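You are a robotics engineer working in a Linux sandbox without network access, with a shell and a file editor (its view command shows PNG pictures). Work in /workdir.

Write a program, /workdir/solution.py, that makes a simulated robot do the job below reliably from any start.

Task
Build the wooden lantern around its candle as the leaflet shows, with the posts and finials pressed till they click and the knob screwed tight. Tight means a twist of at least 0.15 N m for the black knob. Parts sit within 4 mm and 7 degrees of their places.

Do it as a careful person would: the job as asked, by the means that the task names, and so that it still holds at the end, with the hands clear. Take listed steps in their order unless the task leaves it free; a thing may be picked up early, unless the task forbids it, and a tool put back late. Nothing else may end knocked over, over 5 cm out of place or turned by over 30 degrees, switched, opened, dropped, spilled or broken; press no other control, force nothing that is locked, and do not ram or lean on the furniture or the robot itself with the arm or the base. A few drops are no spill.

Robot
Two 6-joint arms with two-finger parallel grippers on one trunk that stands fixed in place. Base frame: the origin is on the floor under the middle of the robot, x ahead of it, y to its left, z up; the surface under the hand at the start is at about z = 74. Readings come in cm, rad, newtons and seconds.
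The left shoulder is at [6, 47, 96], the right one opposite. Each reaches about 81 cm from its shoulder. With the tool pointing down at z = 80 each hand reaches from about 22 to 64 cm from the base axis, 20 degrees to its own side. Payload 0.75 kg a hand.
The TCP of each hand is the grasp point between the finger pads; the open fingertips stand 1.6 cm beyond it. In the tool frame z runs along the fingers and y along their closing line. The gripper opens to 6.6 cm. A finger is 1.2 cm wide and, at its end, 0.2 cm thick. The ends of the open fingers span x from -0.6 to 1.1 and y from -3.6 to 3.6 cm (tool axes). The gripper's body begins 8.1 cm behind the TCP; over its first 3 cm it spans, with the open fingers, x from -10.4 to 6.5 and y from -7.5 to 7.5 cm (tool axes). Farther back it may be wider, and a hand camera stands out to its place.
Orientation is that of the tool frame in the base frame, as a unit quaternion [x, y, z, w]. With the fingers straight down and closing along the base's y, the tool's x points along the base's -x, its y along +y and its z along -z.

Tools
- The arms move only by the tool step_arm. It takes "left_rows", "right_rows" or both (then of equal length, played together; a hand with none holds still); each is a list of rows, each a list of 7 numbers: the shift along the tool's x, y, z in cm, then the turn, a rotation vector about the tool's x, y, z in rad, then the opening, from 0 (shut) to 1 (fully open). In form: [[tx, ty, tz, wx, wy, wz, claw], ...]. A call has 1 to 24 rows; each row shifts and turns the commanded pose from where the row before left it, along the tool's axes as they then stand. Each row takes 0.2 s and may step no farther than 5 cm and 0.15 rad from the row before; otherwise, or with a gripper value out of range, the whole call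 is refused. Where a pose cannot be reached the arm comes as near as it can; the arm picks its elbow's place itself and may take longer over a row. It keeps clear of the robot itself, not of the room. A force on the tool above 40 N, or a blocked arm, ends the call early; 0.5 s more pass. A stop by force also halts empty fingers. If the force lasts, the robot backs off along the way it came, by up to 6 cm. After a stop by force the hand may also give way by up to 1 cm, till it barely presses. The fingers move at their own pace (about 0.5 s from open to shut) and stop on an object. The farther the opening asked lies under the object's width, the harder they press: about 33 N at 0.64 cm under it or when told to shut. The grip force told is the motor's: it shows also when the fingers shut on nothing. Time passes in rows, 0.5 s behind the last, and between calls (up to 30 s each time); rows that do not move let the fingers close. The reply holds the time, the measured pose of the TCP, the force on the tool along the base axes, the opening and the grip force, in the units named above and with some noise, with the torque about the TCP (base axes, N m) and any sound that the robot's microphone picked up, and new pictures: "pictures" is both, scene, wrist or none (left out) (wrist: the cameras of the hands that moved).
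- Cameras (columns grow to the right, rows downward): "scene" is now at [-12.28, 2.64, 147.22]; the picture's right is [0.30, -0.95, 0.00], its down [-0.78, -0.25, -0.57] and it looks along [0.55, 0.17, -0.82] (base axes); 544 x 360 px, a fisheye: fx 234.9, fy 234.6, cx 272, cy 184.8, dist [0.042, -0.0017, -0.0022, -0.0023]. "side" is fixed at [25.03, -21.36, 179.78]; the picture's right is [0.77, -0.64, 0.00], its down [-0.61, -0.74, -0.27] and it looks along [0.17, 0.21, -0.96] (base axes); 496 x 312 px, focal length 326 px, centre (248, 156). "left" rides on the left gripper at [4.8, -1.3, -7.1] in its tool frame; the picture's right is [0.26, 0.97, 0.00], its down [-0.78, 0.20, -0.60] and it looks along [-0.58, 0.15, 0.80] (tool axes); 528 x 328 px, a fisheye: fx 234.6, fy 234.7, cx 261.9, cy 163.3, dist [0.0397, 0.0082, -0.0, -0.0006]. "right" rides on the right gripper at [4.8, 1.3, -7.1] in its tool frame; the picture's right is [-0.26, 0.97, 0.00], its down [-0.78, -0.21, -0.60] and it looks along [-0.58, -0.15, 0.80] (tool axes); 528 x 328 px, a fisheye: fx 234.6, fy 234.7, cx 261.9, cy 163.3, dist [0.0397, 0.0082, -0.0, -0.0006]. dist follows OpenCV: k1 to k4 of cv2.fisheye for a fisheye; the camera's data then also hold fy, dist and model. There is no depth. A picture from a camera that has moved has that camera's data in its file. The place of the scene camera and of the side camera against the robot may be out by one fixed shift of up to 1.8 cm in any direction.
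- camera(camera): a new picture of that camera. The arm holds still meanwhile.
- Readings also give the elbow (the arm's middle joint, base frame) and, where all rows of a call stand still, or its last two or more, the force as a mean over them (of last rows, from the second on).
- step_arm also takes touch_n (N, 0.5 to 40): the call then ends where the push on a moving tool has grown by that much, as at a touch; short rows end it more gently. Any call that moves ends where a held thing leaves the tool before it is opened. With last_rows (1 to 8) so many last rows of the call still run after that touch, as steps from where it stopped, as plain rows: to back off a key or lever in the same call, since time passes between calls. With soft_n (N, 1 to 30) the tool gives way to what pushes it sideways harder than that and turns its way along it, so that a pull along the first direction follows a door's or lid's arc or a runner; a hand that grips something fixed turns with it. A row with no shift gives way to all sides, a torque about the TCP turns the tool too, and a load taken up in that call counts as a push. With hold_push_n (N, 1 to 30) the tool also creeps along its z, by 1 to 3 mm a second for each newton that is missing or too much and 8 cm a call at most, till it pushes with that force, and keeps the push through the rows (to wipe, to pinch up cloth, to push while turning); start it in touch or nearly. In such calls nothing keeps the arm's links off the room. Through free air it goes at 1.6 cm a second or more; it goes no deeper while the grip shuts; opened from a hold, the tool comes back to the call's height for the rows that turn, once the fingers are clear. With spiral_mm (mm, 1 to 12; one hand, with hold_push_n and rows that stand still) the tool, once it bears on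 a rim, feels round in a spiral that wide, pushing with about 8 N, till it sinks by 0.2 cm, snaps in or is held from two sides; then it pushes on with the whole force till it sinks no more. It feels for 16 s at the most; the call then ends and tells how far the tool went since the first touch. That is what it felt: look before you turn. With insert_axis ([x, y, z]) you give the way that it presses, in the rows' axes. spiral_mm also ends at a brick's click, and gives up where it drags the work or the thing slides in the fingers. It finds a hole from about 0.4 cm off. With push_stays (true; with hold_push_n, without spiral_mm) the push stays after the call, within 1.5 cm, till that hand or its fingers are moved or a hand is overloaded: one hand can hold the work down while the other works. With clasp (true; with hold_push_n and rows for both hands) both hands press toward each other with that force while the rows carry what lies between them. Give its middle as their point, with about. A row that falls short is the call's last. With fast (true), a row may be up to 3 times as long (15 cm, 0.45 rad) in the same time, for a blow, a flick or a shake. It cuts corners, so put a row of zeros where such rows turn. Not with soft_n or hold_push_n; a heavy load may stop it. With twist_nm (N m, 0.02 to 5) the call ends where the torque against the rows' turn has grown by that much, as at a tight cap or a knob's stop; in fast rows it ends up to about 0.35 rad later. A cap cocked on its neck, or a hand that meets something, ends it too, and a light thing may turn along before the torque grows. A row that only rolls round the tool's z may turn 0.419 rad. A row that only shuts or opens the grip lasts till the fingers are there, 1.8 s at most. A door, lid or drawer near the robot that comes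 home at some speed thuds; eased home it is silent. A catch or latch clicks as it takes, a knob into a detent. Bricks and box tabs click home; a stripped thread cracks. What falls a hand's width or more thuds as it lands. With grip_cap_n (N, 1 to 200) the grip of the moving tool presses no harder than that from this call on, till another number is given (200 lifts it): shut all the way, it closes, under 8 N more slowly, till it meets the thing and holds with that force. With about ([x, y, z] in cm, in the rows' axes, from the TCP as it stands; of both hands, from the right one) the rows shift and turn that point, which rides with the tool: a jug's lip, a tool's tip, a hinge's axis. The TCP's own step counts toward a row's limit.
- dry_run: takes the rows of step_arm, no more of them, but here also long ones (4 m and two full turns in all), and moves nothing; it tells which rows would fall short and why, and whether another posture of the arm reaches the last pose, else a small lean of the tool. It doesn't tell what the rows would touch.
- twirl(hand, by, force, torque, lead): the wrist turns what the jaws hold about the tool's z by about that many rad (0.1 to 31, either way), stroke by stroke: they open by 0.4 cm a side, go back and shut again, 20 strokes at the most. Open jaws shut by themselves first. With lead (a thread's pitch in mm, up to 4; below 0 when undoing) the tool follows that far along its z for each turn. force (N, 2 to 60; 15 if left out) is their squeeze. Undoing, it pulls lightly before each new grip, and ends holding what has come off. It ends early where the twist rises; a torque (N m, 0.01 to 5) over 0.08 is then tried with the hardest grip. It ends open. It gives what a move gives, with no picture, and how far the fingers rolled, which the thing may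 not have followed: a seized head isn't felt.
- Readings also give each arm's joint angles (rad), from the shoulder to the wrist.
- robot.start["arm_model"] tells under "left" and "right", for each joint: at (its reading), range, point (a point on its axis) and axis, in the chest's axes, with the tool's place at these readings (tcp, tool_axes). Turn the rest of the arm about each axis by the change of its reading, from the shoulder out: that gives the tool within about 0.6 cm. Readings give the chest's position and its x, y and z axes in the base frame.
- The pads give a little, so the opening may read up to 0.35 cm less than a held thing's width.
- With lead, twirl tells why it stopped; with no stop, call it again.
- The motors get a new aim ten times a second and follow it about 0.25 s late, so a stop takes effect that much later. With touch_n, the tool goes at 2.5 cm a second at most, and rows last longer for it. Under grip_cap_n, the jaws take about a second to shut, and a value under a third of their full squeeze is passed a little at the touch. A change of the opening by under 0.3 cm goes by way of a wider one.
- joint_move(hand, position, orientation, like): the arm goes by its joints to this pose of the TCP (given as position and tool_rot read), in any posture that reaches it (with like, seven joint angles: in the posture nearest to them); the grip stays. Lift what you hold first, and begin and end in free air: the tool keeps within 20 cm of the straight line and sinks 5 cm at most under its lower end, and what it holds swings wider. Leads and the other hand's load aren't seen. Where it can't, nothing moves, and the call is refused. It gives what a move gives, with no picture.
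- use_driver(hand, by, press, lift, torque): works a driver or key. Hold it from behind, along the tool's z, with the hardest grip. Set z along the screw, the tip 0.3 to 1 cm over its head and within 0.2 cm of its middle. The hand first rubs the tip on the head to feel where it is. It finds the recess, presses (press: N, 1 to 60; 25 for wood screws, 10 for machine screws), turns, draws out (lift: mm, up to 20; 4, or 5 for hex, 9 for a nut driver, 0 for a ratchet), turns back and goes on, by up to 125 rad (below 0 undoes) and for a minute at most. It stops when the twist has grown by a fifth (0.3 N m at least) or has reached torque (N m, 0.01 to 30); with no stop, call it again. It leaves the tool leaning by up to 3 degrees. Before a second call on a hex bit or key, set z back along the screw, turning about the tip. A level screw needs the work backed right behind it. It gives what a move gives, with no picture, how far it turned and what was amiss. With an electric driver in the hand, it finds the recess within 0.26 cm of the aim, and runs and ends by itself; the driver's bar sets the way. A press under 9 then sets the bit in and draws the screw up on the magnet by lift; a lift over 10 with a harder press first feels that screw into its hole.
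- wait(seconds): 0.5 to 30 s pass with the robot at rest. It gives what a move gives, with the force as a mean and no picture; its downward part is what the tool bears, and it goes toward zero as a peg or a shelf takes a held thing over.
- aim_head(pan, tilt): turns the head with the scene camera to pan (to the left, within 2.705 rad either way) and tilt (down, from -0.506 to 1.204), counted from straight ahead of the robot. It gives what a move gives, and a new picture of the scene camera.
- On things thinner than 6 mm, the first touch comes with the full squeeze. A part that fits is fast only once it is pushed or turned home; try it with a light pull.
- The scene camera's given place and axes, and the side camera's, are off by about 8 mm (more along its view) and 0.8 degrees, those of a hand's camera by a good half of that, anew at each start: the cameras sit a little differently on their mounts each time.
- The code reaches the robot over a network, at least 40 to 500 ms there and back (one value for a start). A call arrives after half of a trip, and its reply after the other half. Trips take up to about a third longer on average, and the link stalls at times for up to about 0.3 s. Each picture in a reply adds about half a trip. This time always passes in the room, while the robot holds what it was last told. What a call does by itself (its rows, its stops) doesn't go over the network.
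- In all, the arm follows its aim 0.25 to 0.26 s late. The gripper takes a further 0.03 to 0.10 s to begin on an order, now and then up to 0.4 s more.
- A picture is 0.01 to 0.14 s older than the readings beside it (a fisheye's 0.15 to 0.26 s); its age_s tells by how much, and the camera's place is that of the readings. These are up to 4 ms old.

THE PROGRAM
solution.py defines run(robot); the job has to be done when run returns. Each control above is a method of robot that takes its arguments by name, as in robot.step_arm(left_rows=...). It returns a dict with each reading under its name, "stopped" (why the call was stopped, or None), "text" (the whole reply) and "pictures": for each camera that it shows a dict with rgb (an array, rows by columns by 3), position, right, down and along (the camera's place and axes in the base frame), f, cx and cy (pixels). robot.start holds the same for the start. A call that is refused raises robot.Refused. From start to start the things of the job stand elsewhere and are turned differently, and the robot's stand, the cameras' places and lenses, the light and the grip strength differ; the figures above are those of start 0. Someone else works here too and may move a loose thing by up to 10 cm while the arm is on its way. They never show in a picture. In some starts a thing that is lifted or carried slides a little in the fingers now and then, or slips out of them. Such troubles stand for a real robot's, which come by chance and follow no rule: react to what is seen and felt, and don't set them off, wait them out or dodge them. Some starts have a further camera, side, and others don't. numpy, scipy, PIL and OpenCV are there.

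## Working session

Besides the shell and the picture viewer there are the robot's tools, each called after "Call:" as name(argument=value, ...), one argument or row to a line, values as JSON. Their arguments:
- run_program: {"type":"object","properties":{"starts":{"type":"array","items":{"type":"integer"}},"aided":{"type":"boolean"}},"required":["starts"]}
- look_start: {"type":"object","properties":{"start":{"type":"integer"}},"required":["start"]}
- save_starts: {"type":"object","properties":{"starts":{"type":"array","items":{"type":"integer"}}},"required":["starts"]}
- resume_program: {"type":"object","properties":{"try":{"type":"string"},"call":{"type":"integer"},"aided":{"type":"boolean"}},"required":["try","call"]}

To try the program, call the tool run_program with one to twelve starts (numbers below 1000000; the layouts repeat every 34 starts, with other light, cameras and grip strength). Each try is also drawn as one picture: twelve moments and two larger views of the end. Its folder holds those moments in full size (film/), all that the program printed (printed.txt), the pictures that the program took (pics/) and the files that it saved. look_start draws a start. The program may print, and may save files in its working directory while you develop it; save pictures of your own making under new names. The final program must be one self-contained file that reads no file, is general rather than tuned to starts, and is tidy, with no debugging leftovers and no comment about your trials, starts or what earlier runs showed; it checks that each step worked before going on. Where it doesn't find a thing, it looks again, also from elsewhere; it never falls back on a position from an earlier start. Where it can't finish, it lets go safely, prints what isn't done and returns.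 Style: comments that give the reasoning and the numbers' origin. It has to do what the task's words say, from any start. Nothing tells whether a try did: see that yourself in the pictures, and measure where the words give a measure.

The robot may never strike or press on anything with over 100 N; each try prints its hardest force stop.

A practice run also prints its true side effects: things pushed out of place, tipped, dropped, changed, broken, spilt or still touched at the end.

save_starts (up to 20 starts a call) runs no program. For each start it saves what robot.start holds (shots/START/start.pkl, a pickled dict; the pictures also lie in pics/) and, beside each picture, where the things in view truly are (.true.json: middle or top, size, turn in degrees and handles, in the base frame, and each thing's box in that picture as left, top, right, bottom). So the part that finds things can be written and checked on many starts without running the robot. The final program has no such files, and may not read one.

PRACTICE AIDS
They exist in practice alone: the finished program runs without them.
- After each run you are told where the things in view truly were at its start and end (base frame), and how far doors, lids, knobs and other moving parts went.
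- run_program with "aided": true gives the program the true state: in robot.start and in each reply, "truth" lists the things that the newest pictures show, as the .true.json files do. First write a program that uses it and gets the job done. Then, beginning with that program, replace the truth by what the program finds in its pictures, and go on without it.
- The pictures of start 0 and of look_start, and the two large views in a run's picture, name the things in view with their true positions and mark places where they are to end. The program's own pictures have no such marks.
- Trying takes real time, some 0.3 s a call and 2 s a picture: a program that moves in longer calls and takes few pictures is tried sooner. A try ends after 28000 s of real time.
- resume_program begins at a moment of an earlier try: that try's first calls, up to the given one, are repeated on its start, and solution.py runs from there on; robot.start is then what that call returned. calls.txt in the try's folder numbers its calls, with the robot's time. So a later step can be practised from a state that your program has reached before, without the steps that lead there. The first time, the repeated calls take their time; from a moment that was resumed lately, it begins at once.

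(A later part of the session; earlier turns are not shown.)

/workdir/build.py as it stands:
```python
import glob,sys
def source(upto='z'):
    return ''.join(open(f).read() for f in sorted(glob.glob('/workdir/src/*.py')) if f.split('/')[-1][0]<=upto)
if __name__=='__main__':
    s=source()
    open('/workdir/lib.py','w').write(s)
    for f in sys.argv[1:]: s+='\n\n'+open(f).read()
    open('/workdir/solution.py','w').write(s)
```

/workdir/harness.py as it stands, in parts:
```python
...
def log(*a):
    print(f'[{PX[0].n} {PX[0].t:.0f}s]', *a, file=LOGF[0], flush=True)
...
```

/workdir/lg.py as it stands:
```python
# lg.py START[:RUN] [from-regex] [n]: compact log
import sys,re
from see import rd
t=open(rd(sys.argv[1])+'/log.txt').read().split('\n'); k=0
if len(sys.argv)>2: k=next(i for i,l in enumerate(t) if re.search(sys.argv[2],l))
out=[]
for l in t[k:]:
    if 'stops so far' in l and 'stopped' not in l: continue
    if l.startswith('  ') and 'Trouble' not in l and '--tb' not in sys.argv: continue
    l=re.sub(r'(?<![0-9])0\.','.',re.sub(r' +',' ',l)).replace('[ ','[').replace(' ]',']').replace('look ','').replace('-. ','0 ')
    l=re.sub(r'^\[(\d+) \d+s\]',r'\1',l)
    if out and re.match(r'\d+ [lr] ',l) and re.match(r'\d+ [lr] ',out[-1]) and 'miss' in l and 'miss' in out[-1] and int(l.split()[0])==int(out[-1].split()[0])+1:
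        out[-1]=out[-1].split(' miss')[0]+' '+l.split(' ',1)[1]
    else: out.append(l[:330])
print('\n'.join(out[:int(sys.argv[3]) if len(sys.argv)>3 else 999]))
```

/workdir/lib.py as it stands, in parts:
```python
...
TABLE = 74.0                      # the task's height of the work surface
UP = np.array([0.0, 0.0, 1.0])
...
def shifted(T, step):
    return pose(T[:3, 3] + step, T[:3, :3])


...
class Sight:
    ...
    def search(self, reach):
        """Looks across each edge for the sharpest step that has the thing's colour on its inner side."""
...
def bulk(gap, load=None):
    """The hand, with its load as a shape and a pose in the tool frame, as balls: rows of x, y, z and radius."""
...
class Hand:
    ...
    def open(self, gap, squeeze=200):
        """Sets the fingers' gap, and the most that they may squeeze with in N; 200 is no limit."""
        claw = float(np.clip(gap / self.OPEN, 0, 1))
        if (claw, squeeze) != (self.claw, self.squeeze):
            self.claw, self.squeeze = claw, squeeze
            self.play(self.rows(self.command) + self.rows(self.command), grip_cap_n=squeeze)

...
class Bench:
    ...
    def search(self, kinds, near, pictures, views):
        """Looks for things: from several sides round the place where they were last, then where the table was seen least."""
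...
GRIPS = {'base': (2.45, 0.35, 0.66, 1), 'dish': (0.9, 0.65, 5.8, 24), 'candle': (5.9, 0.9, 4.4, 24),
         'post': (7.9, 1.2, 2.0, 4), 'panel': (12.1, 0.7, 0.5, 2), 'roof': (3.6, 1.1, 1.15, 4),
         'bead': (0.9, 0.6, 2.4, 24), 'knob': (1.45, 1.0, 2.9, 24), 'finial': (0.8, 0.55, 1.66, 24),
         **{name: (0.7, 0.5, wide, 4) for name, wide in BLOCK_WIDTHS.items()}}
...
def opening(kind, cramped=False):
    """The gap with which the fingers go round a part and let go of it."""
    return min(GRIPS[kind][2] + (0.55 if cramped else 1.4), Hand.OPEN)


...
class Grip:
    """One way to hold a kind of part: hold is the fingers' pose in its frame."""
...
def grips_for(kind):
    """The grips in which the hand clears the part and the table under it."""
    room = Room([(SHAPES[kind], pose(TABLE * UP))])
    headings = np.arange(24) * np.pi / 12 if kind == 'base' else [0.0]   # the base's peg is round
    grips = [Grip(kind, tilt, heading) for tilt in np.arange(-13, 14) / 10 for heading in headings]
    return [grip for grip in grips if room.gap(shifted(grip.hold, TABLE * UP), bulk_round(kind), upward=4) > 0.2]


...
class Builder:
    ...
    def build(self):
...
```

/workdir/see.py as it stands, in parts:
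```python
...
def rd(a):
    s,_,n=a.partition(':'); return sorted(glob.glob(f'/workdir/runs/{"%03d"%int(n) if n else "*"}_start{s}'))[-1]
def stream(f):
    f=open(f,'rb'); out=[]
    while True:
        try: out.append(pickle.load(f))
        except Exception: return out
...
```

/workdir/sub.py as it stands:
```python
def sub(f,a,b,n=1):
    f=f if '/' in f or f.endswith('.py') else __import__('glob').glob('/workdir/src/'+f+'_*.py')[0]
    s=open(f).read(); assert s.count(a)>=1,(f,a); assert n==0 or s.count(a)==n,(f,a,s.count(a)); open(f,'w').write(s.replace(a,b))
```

```bash
cd /workdir; for s in 68 76 77 78; do echo == $s; awk '/===== knob/{f=1} /===== finial/{f=0} f' runs/022_start$s/log.txt | grep -E "roll|centred|shut| X " | sed -E 's/^\[([0-9]+) [0-9]+s\]/\1/; s/base yaw.*//; s/twist //; s/lag //; s/off .*//; s/centred/C/; s/height //; s/roll/r/; s/ +/ /g' | cut -c1-60 | tr '\n' '|' | cut -c1-2100; echo; done
```

```text
== 68
825 shut 2.87 200|841 shut 2.92 12|844 r 2.60 0.06 1 |847 r -2.60 0.01 -6 |853 C 0 0.72 |854 shut 2.92 12|857 r 2.60 0.06 6 |860 r -2.60 -0.02 -7 |866 C 1 0.61 |867 shut 2.87 12|870 r 2.60 0.02 3 |873 r -2.60 -0.03 -6 |879 C 2 0.50 |880 shut 2.87 12|883 r 2.60 0.05 8 |886 r -2.60 -0.04 -5 |889 C 3 0.40 |890 shut 2.89 12|893 r 2.60 0.02 6 |896 r -2.60 -0.03 -7 |902 C 4 0.28 |903 shut 2.91 12|906 r 2.60 0.04 2 |909 r -2.60 -0.03 -4 |915 C 5 0.20 |916 shut 2.94 12|919 r 2.60 0.04 10 |922 r -2.60 -0.03 -5 |925 C 6 0.08 |926 r -2.57 0.01 1 |927 r -2.54 0.01 0 |928 r -2.51 -0.02 3 |929 r -2.48 0.03 3 |930 shut 2.79 200|932 r -2.42 0.03 3 |933 r -2.36 0.04 0 |934 r -2.30 0.04 8 |935 r -2.24 0.04 8 |937 r -2.18 0.03 8 |938 r -2.12 0.03 6 |939 r -2.06 0.08 6 |940 r -2.00 0.05 3 |942 r -1.94 0.01 3 |943 r -1.88 0.01 2 |944 r -1.82 0.03 1 |945 r -1.76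 0.08 8 |947 r -1.70 0.08 5 |948 r -1.64 0.02 8 |949 r -1.58 0.02 8 |950 r -1.52 0.01 8 |953 r -2.60 -0.00 -6 |959 C 7 0.08 |960 shut 2.89 12|963 X new Trouble('the left arm was stopped: stopped in row |982 shut 2.84 200|984 X new Trouble('the left hand cannot reach there') < step|998 shut 2.78 200|1001 shut 2.68 12|1003 r 1.00 0.09 12 |1005 r -0.80 -0.02 -2 |1014 C 0 0.08 |1015 r -0.78 -0.03 3 |1016 r -0.75 0.01 3 |1017 r -0.72 0.03 6 |1018 r -0.69 0.00 -1 |1019 shut 2.65 200|1021 r -0.63 0.21 29 |1022 r -0.57 0.30 31 |1023 r -0.51 0.24 40 |

== 76
715 shut 2.76 200|726 shut 2.53 12|729 r 2.60 0.06 7 |732 r -2.60 -0.02 -3 |738 C 0 0.10 |739 r -2.57 0.03 3 |740 r -2.54 0.02 4 |741 r -2.51 -0.01 3 |742 r -2.48 -0.00 1 |743 shut 2.44 200|745 r -2.42 0.01 5 |746 r -2.36 0.06 5 |747 r -2.30 0.06 7 |748 r -2.24 0.03 10 |750 r -2.18 0.02 7 |751 r -2.12 0.01 1 |752 r -2.06 0.06 3 |753 r -2.00 0.04 6 |755 r -1.94 0.02 4 |756 r -1.88 0.02 4 |757 r -1.82 0.00 1 |758 r -1.76 0.01 8 |760 r -1.70 0.02 0 |761 r -1.64 0.03 1 |762 r -1.58 0.01 9 |763 r -1.52 0.03 6 |766 r -2.60 0.00 -6 |775 C 1 0.59 |776 shut 2.68 12|779 r 2.60 0.06 13 |782 r -2.60 -0.03 -5 |791 C 1 0.58 |792 shut 2.69 12|795 r 2.60 0.07 6 |798 r -2.60 -0.03 -5 |801 C 2 0.49 |802 shut 2.88 12|805 r 2.60 0.05 6 |808 r -2.60 -0.02 -2 |817 C 3 0.37 |818 shut 2.89 12|821 r 2.60 0.02 9 |824 r -2.60 0.01 -4 |833 C 4 0.30 |834 shut 2.91 12|837 r 2.60 0.03 10 |840 r -2.60 0.03 -2 |843 C 5 0.18 |844 shut 2.86 12|847 r 2.60 0.02 8 |850 r -2.60 -0.01 -6 |853 C 6 0.09 |854 r -2.57 0.01 3 |855 r -2.54 0.02 4 |856 r -2.51 0.00 2 |857 r -2.48 0.03 7 |858 shut 2.59 200|860 r -2.42 0.05 3 |861 r -2.36 0.06 4 |862 r -2.30 0.06 4 |863 r -2.24 0.04 2 |865 r -2.18 0.01 11 |866 r -2.12 0.03 5 |867 r -2.06 0.07 2 |868 r -2.00 0.04 10 |870 r -1.94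 0.04 7 |871 r -1.88 0.02 7 |872 r -1.82 0.04 9 |873 r -1.76 0.07 7 |875 r -1.70 0.01 3 |876 r -1.64 0.05 7 |877 r -1.58 0.04 5 |878 r -1.52 0.05 11 |881 r -2.60 0.02 -2 |893 C 7 0.08 |894 shut 2.9 12|896 X new Trouble('the left arm was stopped: stopped in row |910 shut 2.87 200|913 shut 2.91 12|915 X new Trouble('the left arm was stopped: stopped in row |919 X recover Missing('the knob is not where it was') < reco|953 X new Trouble('the knob is not to be found') < step add |989 X new Trouble('the knob is not to be found') < step add |

== 77
781 shut 2.79 200|795 shut 2.81 12|798 r 2.60 0.02 4 |801 r -2.60 0.04 -7 |810 C 0 0.74 |811 shut 2.74 12|814 r 2.60 0.00 10 |817 r -2.60 0.03 -3 |820 C 1 0.65 |821 shut 2.87 12|824 r 2.60 0.04 10 |827 r -2.60 -0.03 -4 |830 C 2 0.55 |831 shut 2.86 12|834 r 2.60 0.00 5 |837 r -2.60 -0.02 -2 |843 C 3 0.45 |844 shut 2.89 12|847 r 2.60 0.03 2 |850 r -2.60 -0.03 -4 |853 C 4 0.32 |854 shut 2.89 12|857 r 2.60 0.02 6 |860 r -2.60 -0.01 -0 |863 C 5 0.24 |864 shut 2.86 12|867 r 2.60 0.06 10 |870 r -2.60 0.01 -3 |873 C 6 0.15 |874 shut 2.88 12|877 X new Trouble('the left arm was stopped: stopped in row |891 shut 2.78 200|894 shut 2.81 12|896 X new Trouble('the left arm was stopped: stopped in row |900 X recover Missing('the knob is not where it was') < reco|933 X new Trouble('the knob is not to be found') < step add |965 X new Trouble('the knob is not to be found') < step add |

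== 78
784 shut 2.77 200|800 shut 2.8 12|803 r 2.60 0.06 7 |806 r -2.60 -0.01 -4 |818 C 0 0.79 |819 shut 2.89 12|822 r 2.60 0.05 5 |825 r -2.60 0.02 -1 |831 C 1 0.72 |832 shut 2.87 12|835 r 2.60 0.03 9 |838 r -2.60 0.00 -5 |850 C 2 0.61 |851 shut 2.92 12|854 r 2.60 -0.02 9 |857 r -2.60 -0.00 -6 |869 C 3 0.48 |870 shut 2.88 12|873 r 2.60 0.09 8 |876 r -2.60 -0.05 -5 |888 C 4 0.38 |889 shut 2.91 12|892 r 2.60 0.05 8 |895 r -2.60 -0.00 -3 |901 C 5 0.30 |902 shut 2.89 12|905 r 2.60 0.01 7 |908 r -2.60 0.00 -6 |911 C 6 0.21 |912 shut 2.9 12|915 X new Trouble('the left arm was stopped: stopped in row |927 shut 2.84 200|929 X new Trouble('the left hand cannot reach there') < step|945 shut 2.84 200|947 X new Trouble('the left hand cannot reach there') < step|959 shut 2.79 200|961 X new Trouble('the left hand cannot reach there') < step|
```

```bash
cd /workdir; export OMP_NUM_THREADS=1 OPENBLAS_NUM_THREADS=1; cat u43.py; for r in 022 021; do python u43.py $r 2>&1 | cut -c1-330; done
```

```text
# slides at the lift
import sys,glob; from see import *; from lib import *
from u42 import NM
for d in sorted(sum((glob.glob('runs/%s_*'%a) for a in sys.argv[1:]),[])):
    L=stream(d+'/log.pkl'); out=[]; n0=first(d); was={s:None for s in HANDS}; prev=None; n=0
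    for k,(name,kw,r,ex) in enumerate(L):
        if name=='camera' or not ex or not r.get('truth'): continue
        for s in HANDS:
            kind=ex[s][3]
            if kind and not was[s] and prev:
                n+=1; g=[]
                for rr in (prev,r):
                    c=[t for t in rr['truth'] if NM[kind] in t['name']]
                    if c:
                        t=min(c,key=lambda t:norm(np.array(t['centre'])-rr[s+'_position'])); g.append((t['centre'][2],rr[s+'_position'][2],t['tilt']))
                if len(g)==2 and g[1][1]-g[0][1]>1.2:
                    dz=g[1][0]-g[0][0]-(g[1][1]-g[0][1])
                    if abs(dz)>.3: out.append('%d:%s#%d %.1f (up %.1f) t%d F%.0f gap %.2f'%(k+n0,kind[:4],n,dz,g[1][1]-g[0][1],g[1][2],r[s+'_finger_force'],r[s+'_finger_gap']))
            was[s]=kind
        prev=r
    print(d[-11:],n,' | '.join(out))
022_start68 21 
022_start69 7 
022_start70 18 
022_start71 14 
022_start72 20 
022_start73 12 194:post#7 -1.0 (up 2.5) t1 F31 gap 1.93
022_start74 18 
022_start75 14 208:post#8 -1.2 (up 2.1) t2 F24 gap 1.90
022_start76 21 
022_start77 23 
022_start78 26 
022_start79 19 
021_start38 13 
021_start40 16 
021_start43 16 
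021_start51 9 
021_start52 11 68:larg#2 -2.5 (up 2.5) t0 F20 gap 0.00
021_start55 10 
021_start60 17 616:medi#17 -0.3 (up 2.4) t0 F32 gap 4.36
021_start63 19 
021_start64 12 
021_start65 15 
021_start66 12 
021_start67 13 
```

```bash
cd /workdir; python lg.py 73 "^\[194 " 9 | cut -c1-150; python lg.py 75 "^\[208 " 8 | cut -c1-150; python see.py 73 195 198 199 s75 209 212 213 --cols=3 --sc=1.15
```

```text
Traceback (most recent call last):
  File "/workdir/lg.py", line 5, in <module>
    if len(sys.argv)>2: k=next(i for i,l in enumerate(t) if re.search(sys.argv[2],l))
                          ~~~~^^^^^^^^^^^^^^^^^^^^^^^^^^^^^^^^^^^^^^^^^^^^^^^^^^^^^^^
StopIteration
Traceback (most recent call last):
  File "/workdir/lg.py", line 5, in <module>
    if len(sys.argv)>2: k=next(i for i,l in enumerate(t) if re.search(sys.argv[2],l))
                          ~~~~^^^^^^^^^^^^^^^^^^^^^^^^^^^^^^^^^^^^^^^^^^^^^^^^^^^^^^^
StopIteration
```

```bash
cd /workdir; python lg.py 73 "^\[195 " 7 | cut -c1-150; python lg.py 75 "^\[209 " 7 | cut -c1-150; ls -la v/a.png
```

```text
195 l .90 post .91/22 in 1,1,-3
198 l .88 post .87/22 r .90 post .86/35 miss -9,-2,235/5,-1,-3 in 3,-4,-3
200 hover 0 miss 16,-30,212/-14,-9,0 aim 0,0
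201 hover 1 miss 8,-31,212/-9,-6,-2 aim 0,0
202 hover 2 miss 8,-41,208/-11,-10,-2 aim 0,0
203 trace post .54 14,-2,70,0,18,0
203 l .84 post .53/22 r .90 post .79/34 miss 1,-44,208/-12,-6,-3 in 3,-5,-5
209 l .82 post .61/23 in 11,-6,8
212 l .80 post .87/23 r .80 post .70/52 miss 0,2,255/-27,7,13 in 1,-17,-22
214 hover 0 miss 39,-43,251/-22,-13,8 aim 0,0
215 hover 1 miss 12,-56,237/-20,-10,-3 aim 0,0
216 hover 2 miss 0,-67,227/-20,-10,-3 aim 0,0
217 trace post .82 140,0,-88,-3,219,3
217 l .81 post .95/20 r .80 post .70/40 miss 23,69,237/160,-47,-14 in 122,-93,162
-rw-r--r-- 1 agent agent 1592401 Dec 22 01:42 v/a.png
```

View /workdir/v/a.png

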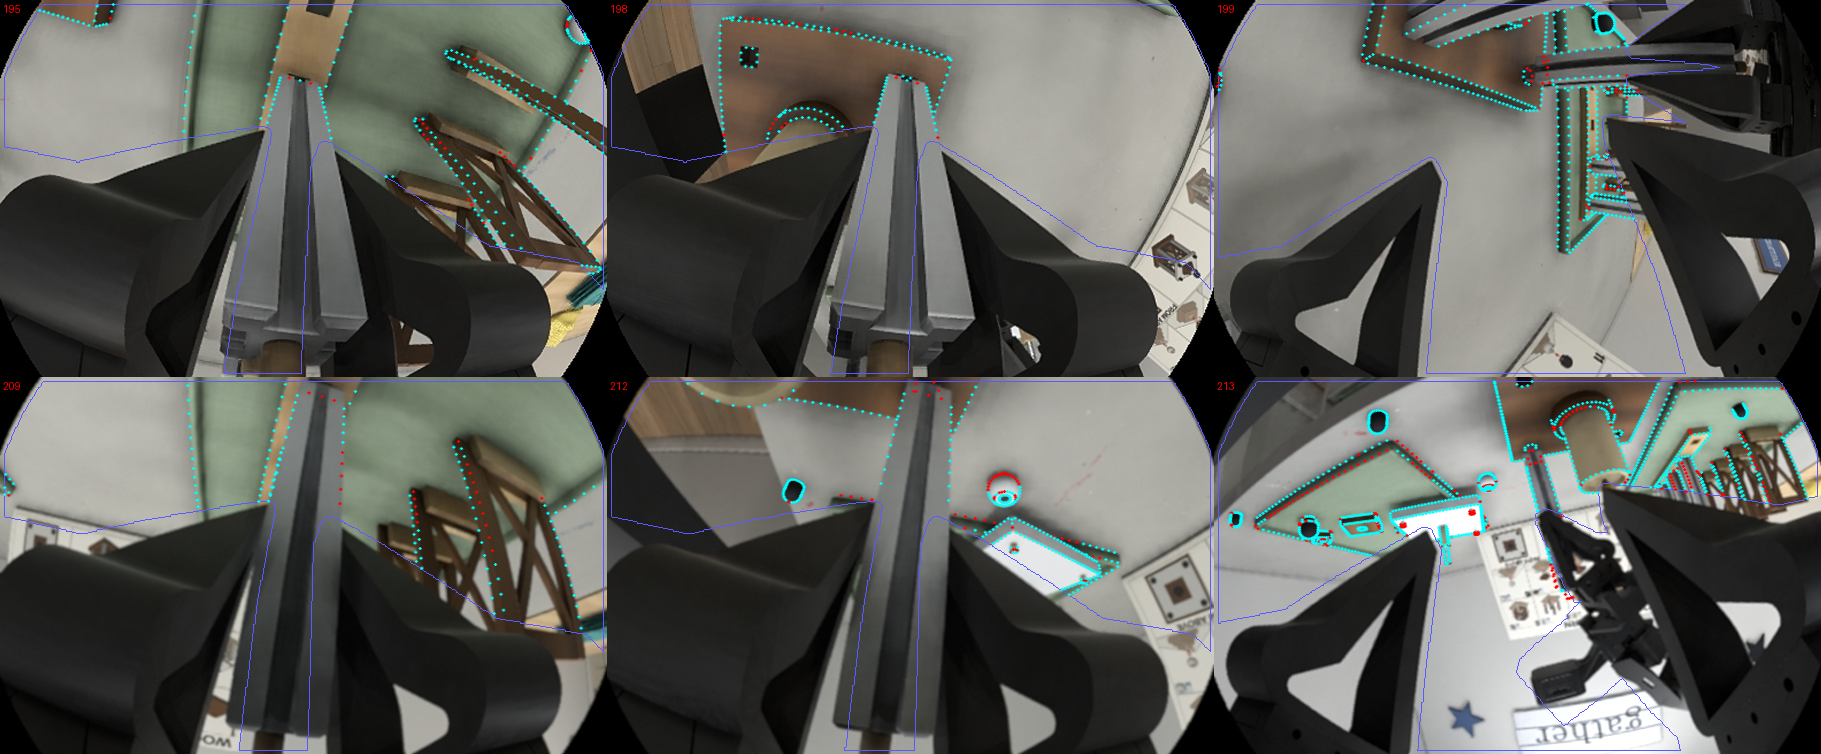

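```bash
cd /workdir; export OMP_NUM_THREADS=1 OPENBLAS_NUM_THREADS=1; cat > u53.py <<'E'
import glob,re,numpy as np,collections
G={'post':[1.1],'panel':[13.02],'dish':[.7],'candle':[.75],'roof':[.88],'finial':[.7],'bead':[2.68],'knob':[.88],'large':[6.28,3.38],'medium':[5.08,2.18],'small':[3.88,.98]}
R=collections.defaultdict(list); S=collections.defaultdict(list); N=collections.defaultdict(list)
for f in sorted(glob.glob('runs/022_*/log.txt')):
    if f[14:16] in('69','73','75'): continue
    kind=None; last=None
    for l in open(f):
        m=re.search(r'plan (\w+)',l)
        if m: kind=m[1]
        m=re.match(r'\[(\d+) \d+s\] ===== (\w+)',l)
        if m:
            if last: N[last[1]].append(int(m[1])-last[0])
            last=int(m[1]),m[2]
        m=re.search(r'hover (\d+) miss (-?\d+),(-?\d+),(-?\d+)',l)
        if m and kind in G:
            n=int(m[1]); r=min((int(m[4])/100-g-(.2 if n else .3) for g in G[kind]),key=abs)
            R[min(n,2)].append(r)
for n in sorted(R): print(n,len(R[n]),np.quantile(R[n],[.01,.05,.25,.5,.75,.95,.99,1]).round(2))
for k,v in N.items(): print(k,len(v),np.quantile(v,[0,.5,.9,1]).round(),'mean',round(np.mean(v)))
E
python u53.py; grep "plan bead" runs/022_start72/log.txt | cut -c1-140|head -3; python - <<'E'
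from see import *
L=stream(rd('72')+'/log.pkl')
for k in (0,30,34,38):
    print([(t['name'],t['centre'],t['yaw']) for t in L[k][2].get('truth',[]) if 'tray' in t['name'] or 'bead' in t['name']])
E
```

```text
0 167 [-1.37 -0.27 -0.15 -0.04  0.03  0.2   0.3   0.42]
1 129 [-1.85 -0.23 -0.08 -0.02  0.06  0.2   0.36  0.51]
2 374 [-2.51 -2.45 -0.2  -0.04  0.04  0.16  0.27  0.45]
survey 9 [35. 41. 44. 55.] mean 41
base 10 [ 8. 68. 92. 98.] mean 67
dish 9 [26. 32. 40. 47.] mean 33
candle 9 [27. 32. 37. 39.] mean 32
post 36 [ 25.  34.  50. 155.] mean 42
panel 36 [ 37.  54. 102. 290.] mean 67
roof 9 [30. 33. 35. 35.] mean 33
large 12 [30. 39. 59. 63.] mean 42
medium 13 [ 0. 39. 47. 56.] mean 35
small 11 [ 6. 41. 50. 55.] mean 36
bead 13 [  0.  31. 136. 227.] mean 50
knob 17 [ 14.  36. 148. 199.] mean 65
finial 9 [ 0. 28. 37. 38.] mean 19
look 1 [0. 0. 0. 0.] mean 0
[884 1821s] plan bead left cost 6.4 tilt -0.6 open 3.8 lean 0.00 [39.81 28.66 74.52] -> [41.28 -7.96 94.14] q [ 0.84  1.42 -0.23  1.42 -0.3 
[904 1870s] plan bead left cost 4.8 tilt -0.6 open 3.8 lean 0.00 [39.82 28.76 74.51] -> [41.28 -7.96 94.14] q [ 0.84  1.42 -0.23  1.43 -0.29
[922 1908s] plan bead left cost 3.7 tilt 0.7 open 3.8 lean 0.00 [39.53 28.94 74.51] -> [41.28 -7.96 94.14] q [ 0.77  1.62  0.5   1.28 -2.58]
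[('white bead', [40.2, 28.3, 75.4], 34.0)]
[('white bead', [40.2, 28.3, 75.4], 34.0)]
[('white bead', [40.2, 28.3, 75.4], 34.0)]
[('white bead', [40.2, 28.3, 75.4], 34.0)]
```

```bash
cd /workdir; cat pl.py pall.sh fake.py sub.py | cut -c1-220
```

```text
# planning-only dry run on recorded layouts
import build,sys,time,pickle,traceback,types,io,contextlib as cl
exec(compile(build.source(),'/workdir/lib_pl','exec')); open('/workdir/lib_pl','w').write(build.source())
np.set_printoptions(precision=2,suppress=True,linewidth=200,legacy='1.25')
START=pickle.load(open('/workdir/shots/0/start.pkl','rb')); MOVES=[]; HIDDEN=[]; BB=[]
def tele(f,plan,*a):
    p=plan.part; seat=plan.seat; aside=seat.owner is None; MOVES.append((p.kind,plan.hand.side,COST[-1],aside,plan.grip.tilt,plan.goal[:2,3]))
    p.put(plan.goal if aside else inverse(seat.owner.pose())@plan.goal,np.zeros(6),seat.owner); f.bench.heard.append('snap')
Fitter.transfer=tele; Fitter.slide=tele; Bench.park=lambda *a:None
COST=[]; _c=Planner.cheapest
def _cc(*a): r=_c(*a); COST.append(r[0]); return r
Planner.cheapest=_cc
def reveal(b,kinds,*a):
    for h in HIDDEN[:]:
        if h[0] in kinds and b.world.of('roof')[0].parent: b.world.add(h[0],h[1],np.zeros(6)); HIDDEN.remove(h)
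Bench.search=reveal; Builder.TRIES=1
def setup(n):
    b=Builder(types.SimpleNamespace(start=START)); things,b.bench.finder.front=pickle.load(open(f'/workdir/layouts/{n}.pkl','rb')); made=[]; MOVES.clear(); HIDDEN.clear(); BB[:]=[b]
    roof=[T for k,T,_ in things if k=='roof'][0]
    for kind,T,par in things:
        if kind in LOOSE and kind!='roof' and abs(carry(inverse(roof),T[:3,3])[:2]).max()<5: HIDDEN.append((kind,T)); made.append(None)
        else: made.append(b.world.add(kind,T,np.zeros(6),None if par is None else made[par]))
    b.todo.pop(0); return b
def plan(n):
    b=setup(n); t0=time.process_time(); o=io.StringIO()
    with cl.redirect_stdout(o): b.build()
    print(n,'ok' if not b.todo else 'FAIL '+o.getvalue().split('\n')[0][9:],b.site is not None and b.site[:2,3].round(),'T'*int(10*MOVES[-5][4]),' '.join('%s%s:%s%.0f'%('*'*a,k[:3],h[0],c) for k,h,c,a,t,g in MOVES if c>3
if __name__=='__main__':
    for n in sys.argv[1:]: plan(int(n))
cd /workdir; export OMP_NUM_THREADS=1 OPENBLAS_NUM_THREADS=1; echo ${@:-$(seq 0 33)} | tr ' ' '\n' | xargs -P2 -n3 python ${PROG:-pl.py} 2>&1 | sort -n
# kinematic dry run of the job logic on recorded layouts (no vision, no physics)
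import build,sys,time,pickle,os,glob,traceback,types
src=build.source()+'\n'+open('harness.py').read().replace("exec(open('/workdir/opt.py').read())","")
exec(compile(src,'lib_fake','exec')); open('lib_fake','w').write(src)
class Fake:
    class Refused(Exception): pass
    def __init__(s):
        s.start=pickle.load(open('/workdir/shots/0/start.pkl','rb')); s.t=0
        s.q={h:np.array(s.start[h+'_joint angles'])[READINGS]*SIGNS[h] for h in HANDS}; s.g={h:6.6 for h in HANDS}; s.rows=0
    def reply(s):
        r=dict(stopped=None,text='heard: snap',time=s.t,pictures={})
        for h in HANDS:
            r[h+'_joint angles']=np.insert(s.q[h]*SIGNS[h],2,0); r[h+'_finger_gap']=s.g[h]; r[h+'_ft_force']=[0,0,0]; r[h+'_torque']=[0,0,.3*(s.g[h]<3)]
            T=linkage(h,s.q[h])[0]; r[h+'_position']=T[:3,3]; r[h+'_tool_rot']=Rotation.from_matrix(T[:3,:3]).as_quat()
        return r
    def camera(s,**k): return s.reply()
    def joint_move(s,**k): return s.reply()
    def wait(s,**k): return s.reply()
    def twirl(s,**k): s.g[k['hand']]=4; h=k['hand']; s.q[h]=joints_for(h,shifted(linkage(h,s.q[h])[0],-.3*UP)); return {**s.reply(),'text':'twist'}
    def step_arm(s,**k):
        for h in HANDS:
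            for row in k.get(h+'_rows',[]):
                assert norm(row[:3])<=5 and norm(row[3:6])<=.15,row
                T=linkage(h,s.q[h])[0]@pose(row[:3],turn(row[3:6])); s.q[h]=joints_for(h,T); s.g[h]=row[6]*6.6 or GRIPS[OPT['focus'].kind][2]; s.t+=.2
        s.t+=.7; return s.reply()
Hand.SAG=Hand.SAG*0; Hand.PLAY=Hand.PLAY*0; Hand.STIFFNESS=Hand.STIFFNESS*1e5
class AnySight(dict):
    def __missing__(s,k): return types.SimpleNamespace(share=1.,worth=np.ones(30),count=30)
def nolook(b,h,*a,**k): NPIC[0]+=1; return types.SimpleNamespace(sights=AnySight(),T=h.camera.pose(),shows=lambda t:(1.,50.))
Bench.look=nolook
def layout(n):
    return pickle.load(open(f'/workdir/layouts/{n}.pkl','rb'))
def fake(n,verbose=False,patch=None):
    os.chdir('/tmp'); LOGF[:]=[open(f'/tmp/fake{n}.txt','w')]; PX[:]=[Proxy(Fake())]; B[:]=[]; B.append(Builder(PX[0])); b=B[0]; things,front=layout(n); made=[]; NPIC[0]=0
    for kind,T,par in things: made.append(b.world.add(kind,T,np.zeros(6),None if par is None else made[par]))
    b.bench.finder.front=front; b.todo.pop(0); t0=time.process_time()
    for h in b.bench.hands.values(): b.bench.park(h)
    if os.environ.get('OPT'): exec(open('/workdir/opt.py').read(),globals()); OPT['patch'](b,n+34); b.todo.remove('survey')
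    try: b.build(); res='ok' if not b.todo else 'NOT DONE '+b.todo[0]
    except Exception as e: res='FAILED %s %r'%(b.todo[:1],e); log(traceback.format_exc()); verbose and traceback.print_exc()
    txt=open(f'/tmp/fake{n}.txt').read().split('\n'); P=[l.split() for l in txt if ' plan ' in l]
    print(n,res,'site',None if b.site is None else b.site[:2,3],'t %.0f cpu %.0f pics %d'%(PX[0].t,time.process_time()-t0,NPIC[0]),'moves',len(P),'hard:',' '.join('%s:%s:%s'%(p[3][:3],p[p.index('cost')-1][0],p[p.index('c
def checkpoint(*a): pass
Pk=lambda f:types.SimpleNamespace(dump=lambda b:None)
if __name__=='__main__':
    for n in sys.argv[1:]: fake(int(n),len(sys.argv)==2)
def sub(f,a,b,n=1):
    f=f if '/' in f or f.endswith('.py') else __import__('glob').glob('/workdir/src/'+f+'_*.py')[0]
    s=open(f).read(); assert s.count(a)>=1,(f,a); assert n==0 or s.count(a)==n,(f,a,s.count(a)); open(f,'w').write(s.replace(a,b))
```

```bash
cd /workdir; export OMP_NUM_THREADS=1 OPENBLAS_NUM_THREADS=1; cp -r src /tmp/src_ctx11; python - <<'E'
from sub import sub
sub('h','''@functools.cache
def bulk_round(kind, cramped=False):
    return bulk(opening(kind, cramped))
''','''@functools.cache
def bulk_round(kind, cramped=False):
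    """The hand round a part, with all that its fingertips sweep over as they shut."""
    gap = opening(kind, cramped)
    swept = np.vstack([bulk(less) for less in np.linspace(GRIPS[kind][2], gap, 3)[:2]])
    return np.vstack([bulk(gap), swept[swept[:, 2] > 1]])
''')
sub('h','''    grips = [Grip(kind, tilt, heading) for tilt in np.arange(-13, 14) / 10 for heading in headings]
    return [grip for grip in grips if room.gap(shifted(grip.hold, TABLE * UP), bulk_round(kind), upward=4) > 0.2]''',
'''    # Tilted back, the camera would come down on a post's top.
    grips = [Grip(kind, tilt, heading) for tilt in np.arange(-1 if kind == 'post' else -13, 14) / 10 for heading in headings]
    return [grip for grip in grips if room.gap(shifted(grip.hold, TABLE * UP), bulk(opening(kind)), upward=4) > 0.2]''')
E
python -c "
import build; exec(build.source())
for k in GRIPS: print(k,[round(g.tilt,1) for g in grips_for(k)][::24 if k=='base' else 1])"
cp -r /workdir/src /tmp/src_pl; (sh pall.sh > /tmp/pall.txt 2>&1 &) ; cat build.py
```

```text
base [np.float64(-0.8), np.float64(-0.7), np.float64(-0.6), np.float64(-0.5), np.float64(-0.4), np.float64(-0.3), np.float64(-0.2), np.float64(-0.1), np.float64(0.0), np.float64(0.1), np.float64(0.2), np.float64(0.3), np.float64(0.4), np.float64(0.5), np.float64(0.6), np.float64(0.7), np.float64(0.8), np.float64(0.9)]
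dish [np.float64(-0.7), np.float64(-0.6), np.float64(-0.5), np.float64(-0.4), np.float64(-0.3), np.float64(-0.2), np.float64(-0.1), np.float64(0.0), np.float64(0.1), np.float64(0.2), np.float64(0.3), np.float64(0.4), np.float64(0.5), np.float64(0.6), np.float64(0.7), np.float64(0.8)]
candle [np.float64(-1.0), np.float64(-0.9), np.float64(-0.8), np.float64(-0.7), np.float64(-0.6), np.float64(-0.5), np.float64(-0.4), np.float64(-0.3), np.float64(-0.2), np.float64(-0.1), np.float64(0.0), np.float64(0.1), np.float64(0.2), np.float64(0.3), np.float64(0.4), np.float64(0.5), np.float64(0.6), np.float64(0.7), np.float64(0.8), np.float64(0.9), np.float64(1.0), np.float64(1.1), np.float64(1.2), np.float64(1.3)]
post [np.float64(-0.1), np.float64(0.0), np.float64(0.1), np.float64(0.2), np.float64(0.3), np.float64(0.4), np.float64(0.5), np.float64(0.6), np.float64(0.7), np.float64(0.8), np.float64(0.9), np.float64(1.0), np.float64(1.1), np.float64(1.2), np.float64(1.3)]
panel [np.float64(-1.3), np.float64(-1.2), np.float64(-1.1), np.float64(-1.0), np.float64(-0.9), np.float64(-0.8), np.float64(-0.7), np.float64(-0.6), np.float64(-0.5), np.float64(-0.4), np.float64(-0.3), np.float64(-0.2), np.float64(-0.1), np.float64(0.0), np.float64(0.1), np.float64(0.2), np.float64(0.3), np.float64(0.4), np.float64(0.5), np.float64(0.6), np.float64(0.7), np.float64(0.8), np.float64(0.9), np.float64(1.0), np.float64(1.1), np.float64(1.2), np.float64(1.3)]
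roof [np.float64(-0.8), np.float64(-0.7), np.float64(-0.6), np.float64(-0.5), np.float64(-0.4), np.float64(-0.3), np.float64(-0.2), np.float64(-0.1), np.float64(0.0), np.float64(0.1), np.float64(0.2), np.float64(0.3), np.float64(0.4), np.float64(0.5), np.float64(0.6), np.float64(0.7), np.float64(0.8), np.float64(0.9), np.float64(1.0), np.float64(1.1)]
bead [np.float64(-0.7), np.float64(-0.6), np.float64(-0.5), np.float64(-0.4), np.float64(-0.3), np.float64(-0.2), np.float64(-0.1), np.float64(0.0), np.float64(0.1), np.float64(0.2), np.float64(0.3), np.float64(0.4), np.float64(0.5), np.float64(0.6), np.float64(0.7), np.float64(0.8), np.float64(0.9)]
knob [np.float64(-0.7), np.float64(-0.6), np.float64(-0.5), np.float64(-0.4), np.float64(-0.3), np.float64(-0.2), np.float64(-0.1), np.float64(0.0), np.float64(0.1), np.float64(0.2), np.float64(0.3), np.float64(0.4), np.float64(0.5), np.float64(0.6), np.float64(0.7), np.float64(0.8)]
finial [np.float64(-0.7), np.float64(-0.6), np.float64(-0.5), np.float64(-0.4), np.float64(-0.3), np.float64(-0.2), np.float64(-0.1), np.float64(0.0), np.float64(0.1), np.float64(0.2), np.float64(0.3), np.float64(0.4), np.float64(0.5), np.float64(0.6), np.float64(0.7), np.float64(0.8)]
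large block [np.float64(-0.7), np.float64(-0.6), np.float64(-0.5), np.float64(-0.4), np.float64(-0.3), np.float64(-0.2), np.float64(-0.1), np.float64(0.0), np.float64(0.1), np.float64(0.2), np.float64(0.3), np.float64(0.4), np.float64(0.5), np.float64(0.6), np.float64(0.7), np.float64(0.8)]
medium block [np.float64(-0.7), np.float64(-0.6), np.float64(-0.5), np.float64(-0.4), np.float64(-0.3), np.float64(-0.2), np.float64(-0.1), np.float64(0.0), np.float64(0.1), np.float64(0.2), np.float64(0.3), np.float64(0.4), np.float64(0.5), np.float64(0.6), np.float64(0.7), np.float64(0.8)]
small block [np.float64(-0.7), np.float64(-0.6), np.float64(-0.5), np.float64(-0.4), np.float64(-0.3), np.float64(-0.2), np.float64(-0.1), np.float64(0.0), np.float64(0.1), np.float64(0.2), np.float64(0.3), np.float64(0.4), np.float64(0.5), np.float64(0.6), np.float64(0.7), np.float64(0.8)]
import glob,sys
def source(upto='z'):
    return ''.join(open(f).read() for f in sorted(glob.glob('/workdir/src/*.py')) if f.split('/')[-1][0]<=upto)
if __name__=='__main__':
    s=source()
    open('/workdir/lib.py','w').write(s)
    for f in sys.argv[1:]: s+='\n\n'+open(f).read()
    open('/workdir/solution.py','w').write(s)
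```

```bash
cd /workdir; pkill -f pall.sh; pkill xargs; pkill -f pl.py; sed -i "s#glob.glob('/workdir/src/\*.py')#glob.glob(__import__('os').environ.get('SRC','/workdir/src')+'/*.py')#" build.py; cp pl.py pl_old.py; (SRC=/tmp/src_pl PROG=pl_old.py setsid sh pall.sh > /tmp/pall.txt 2>&1 &); sleep 1
```

```text
(no output)
```

```bash
cd /workdir; for f in runs/02[12]_*/log.txt; do awk -v f=${f:5:11} '/=====/{s=$4} /heard:/{ if ($0 ~ /pop|thud|crack/ || (s!="post" && s!="finial")) {h=$0; sub(/.*heard: /,"",h); sub(/'"'"'.*/,"",h); printf "%s %s %s %s; ", f,$1,s,h} }' $f; done; echo; cat /tmp/pall.txt
```

```text
021_start38 [309 post pop; 021_start38 [405 roof pop; 021_start38 [406 roof thud; 021_start38 [501 large thud; 021_start43 [276 post pop; 021_start52 [258 finial pop; 021_start55 [486 finial pop; 021_start64 [227 finial pop; 021_start65 [261 post pop; 021_start66 [206 finial pop; 021_start66 [352 finial pop; 021_start66 [354 finial pop; 022_start68 [244 post pop; 022_start73 [79 base thud; 022_start73 [227 post pop; 022_start73 [245 post pop; 022_start73 [258 post pop; 022_start73 [315 post pop; 022_start73 [939 panel thud; 022_start74 [98 base thud, thud; 
bash: line 269: setsid: command not found
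```

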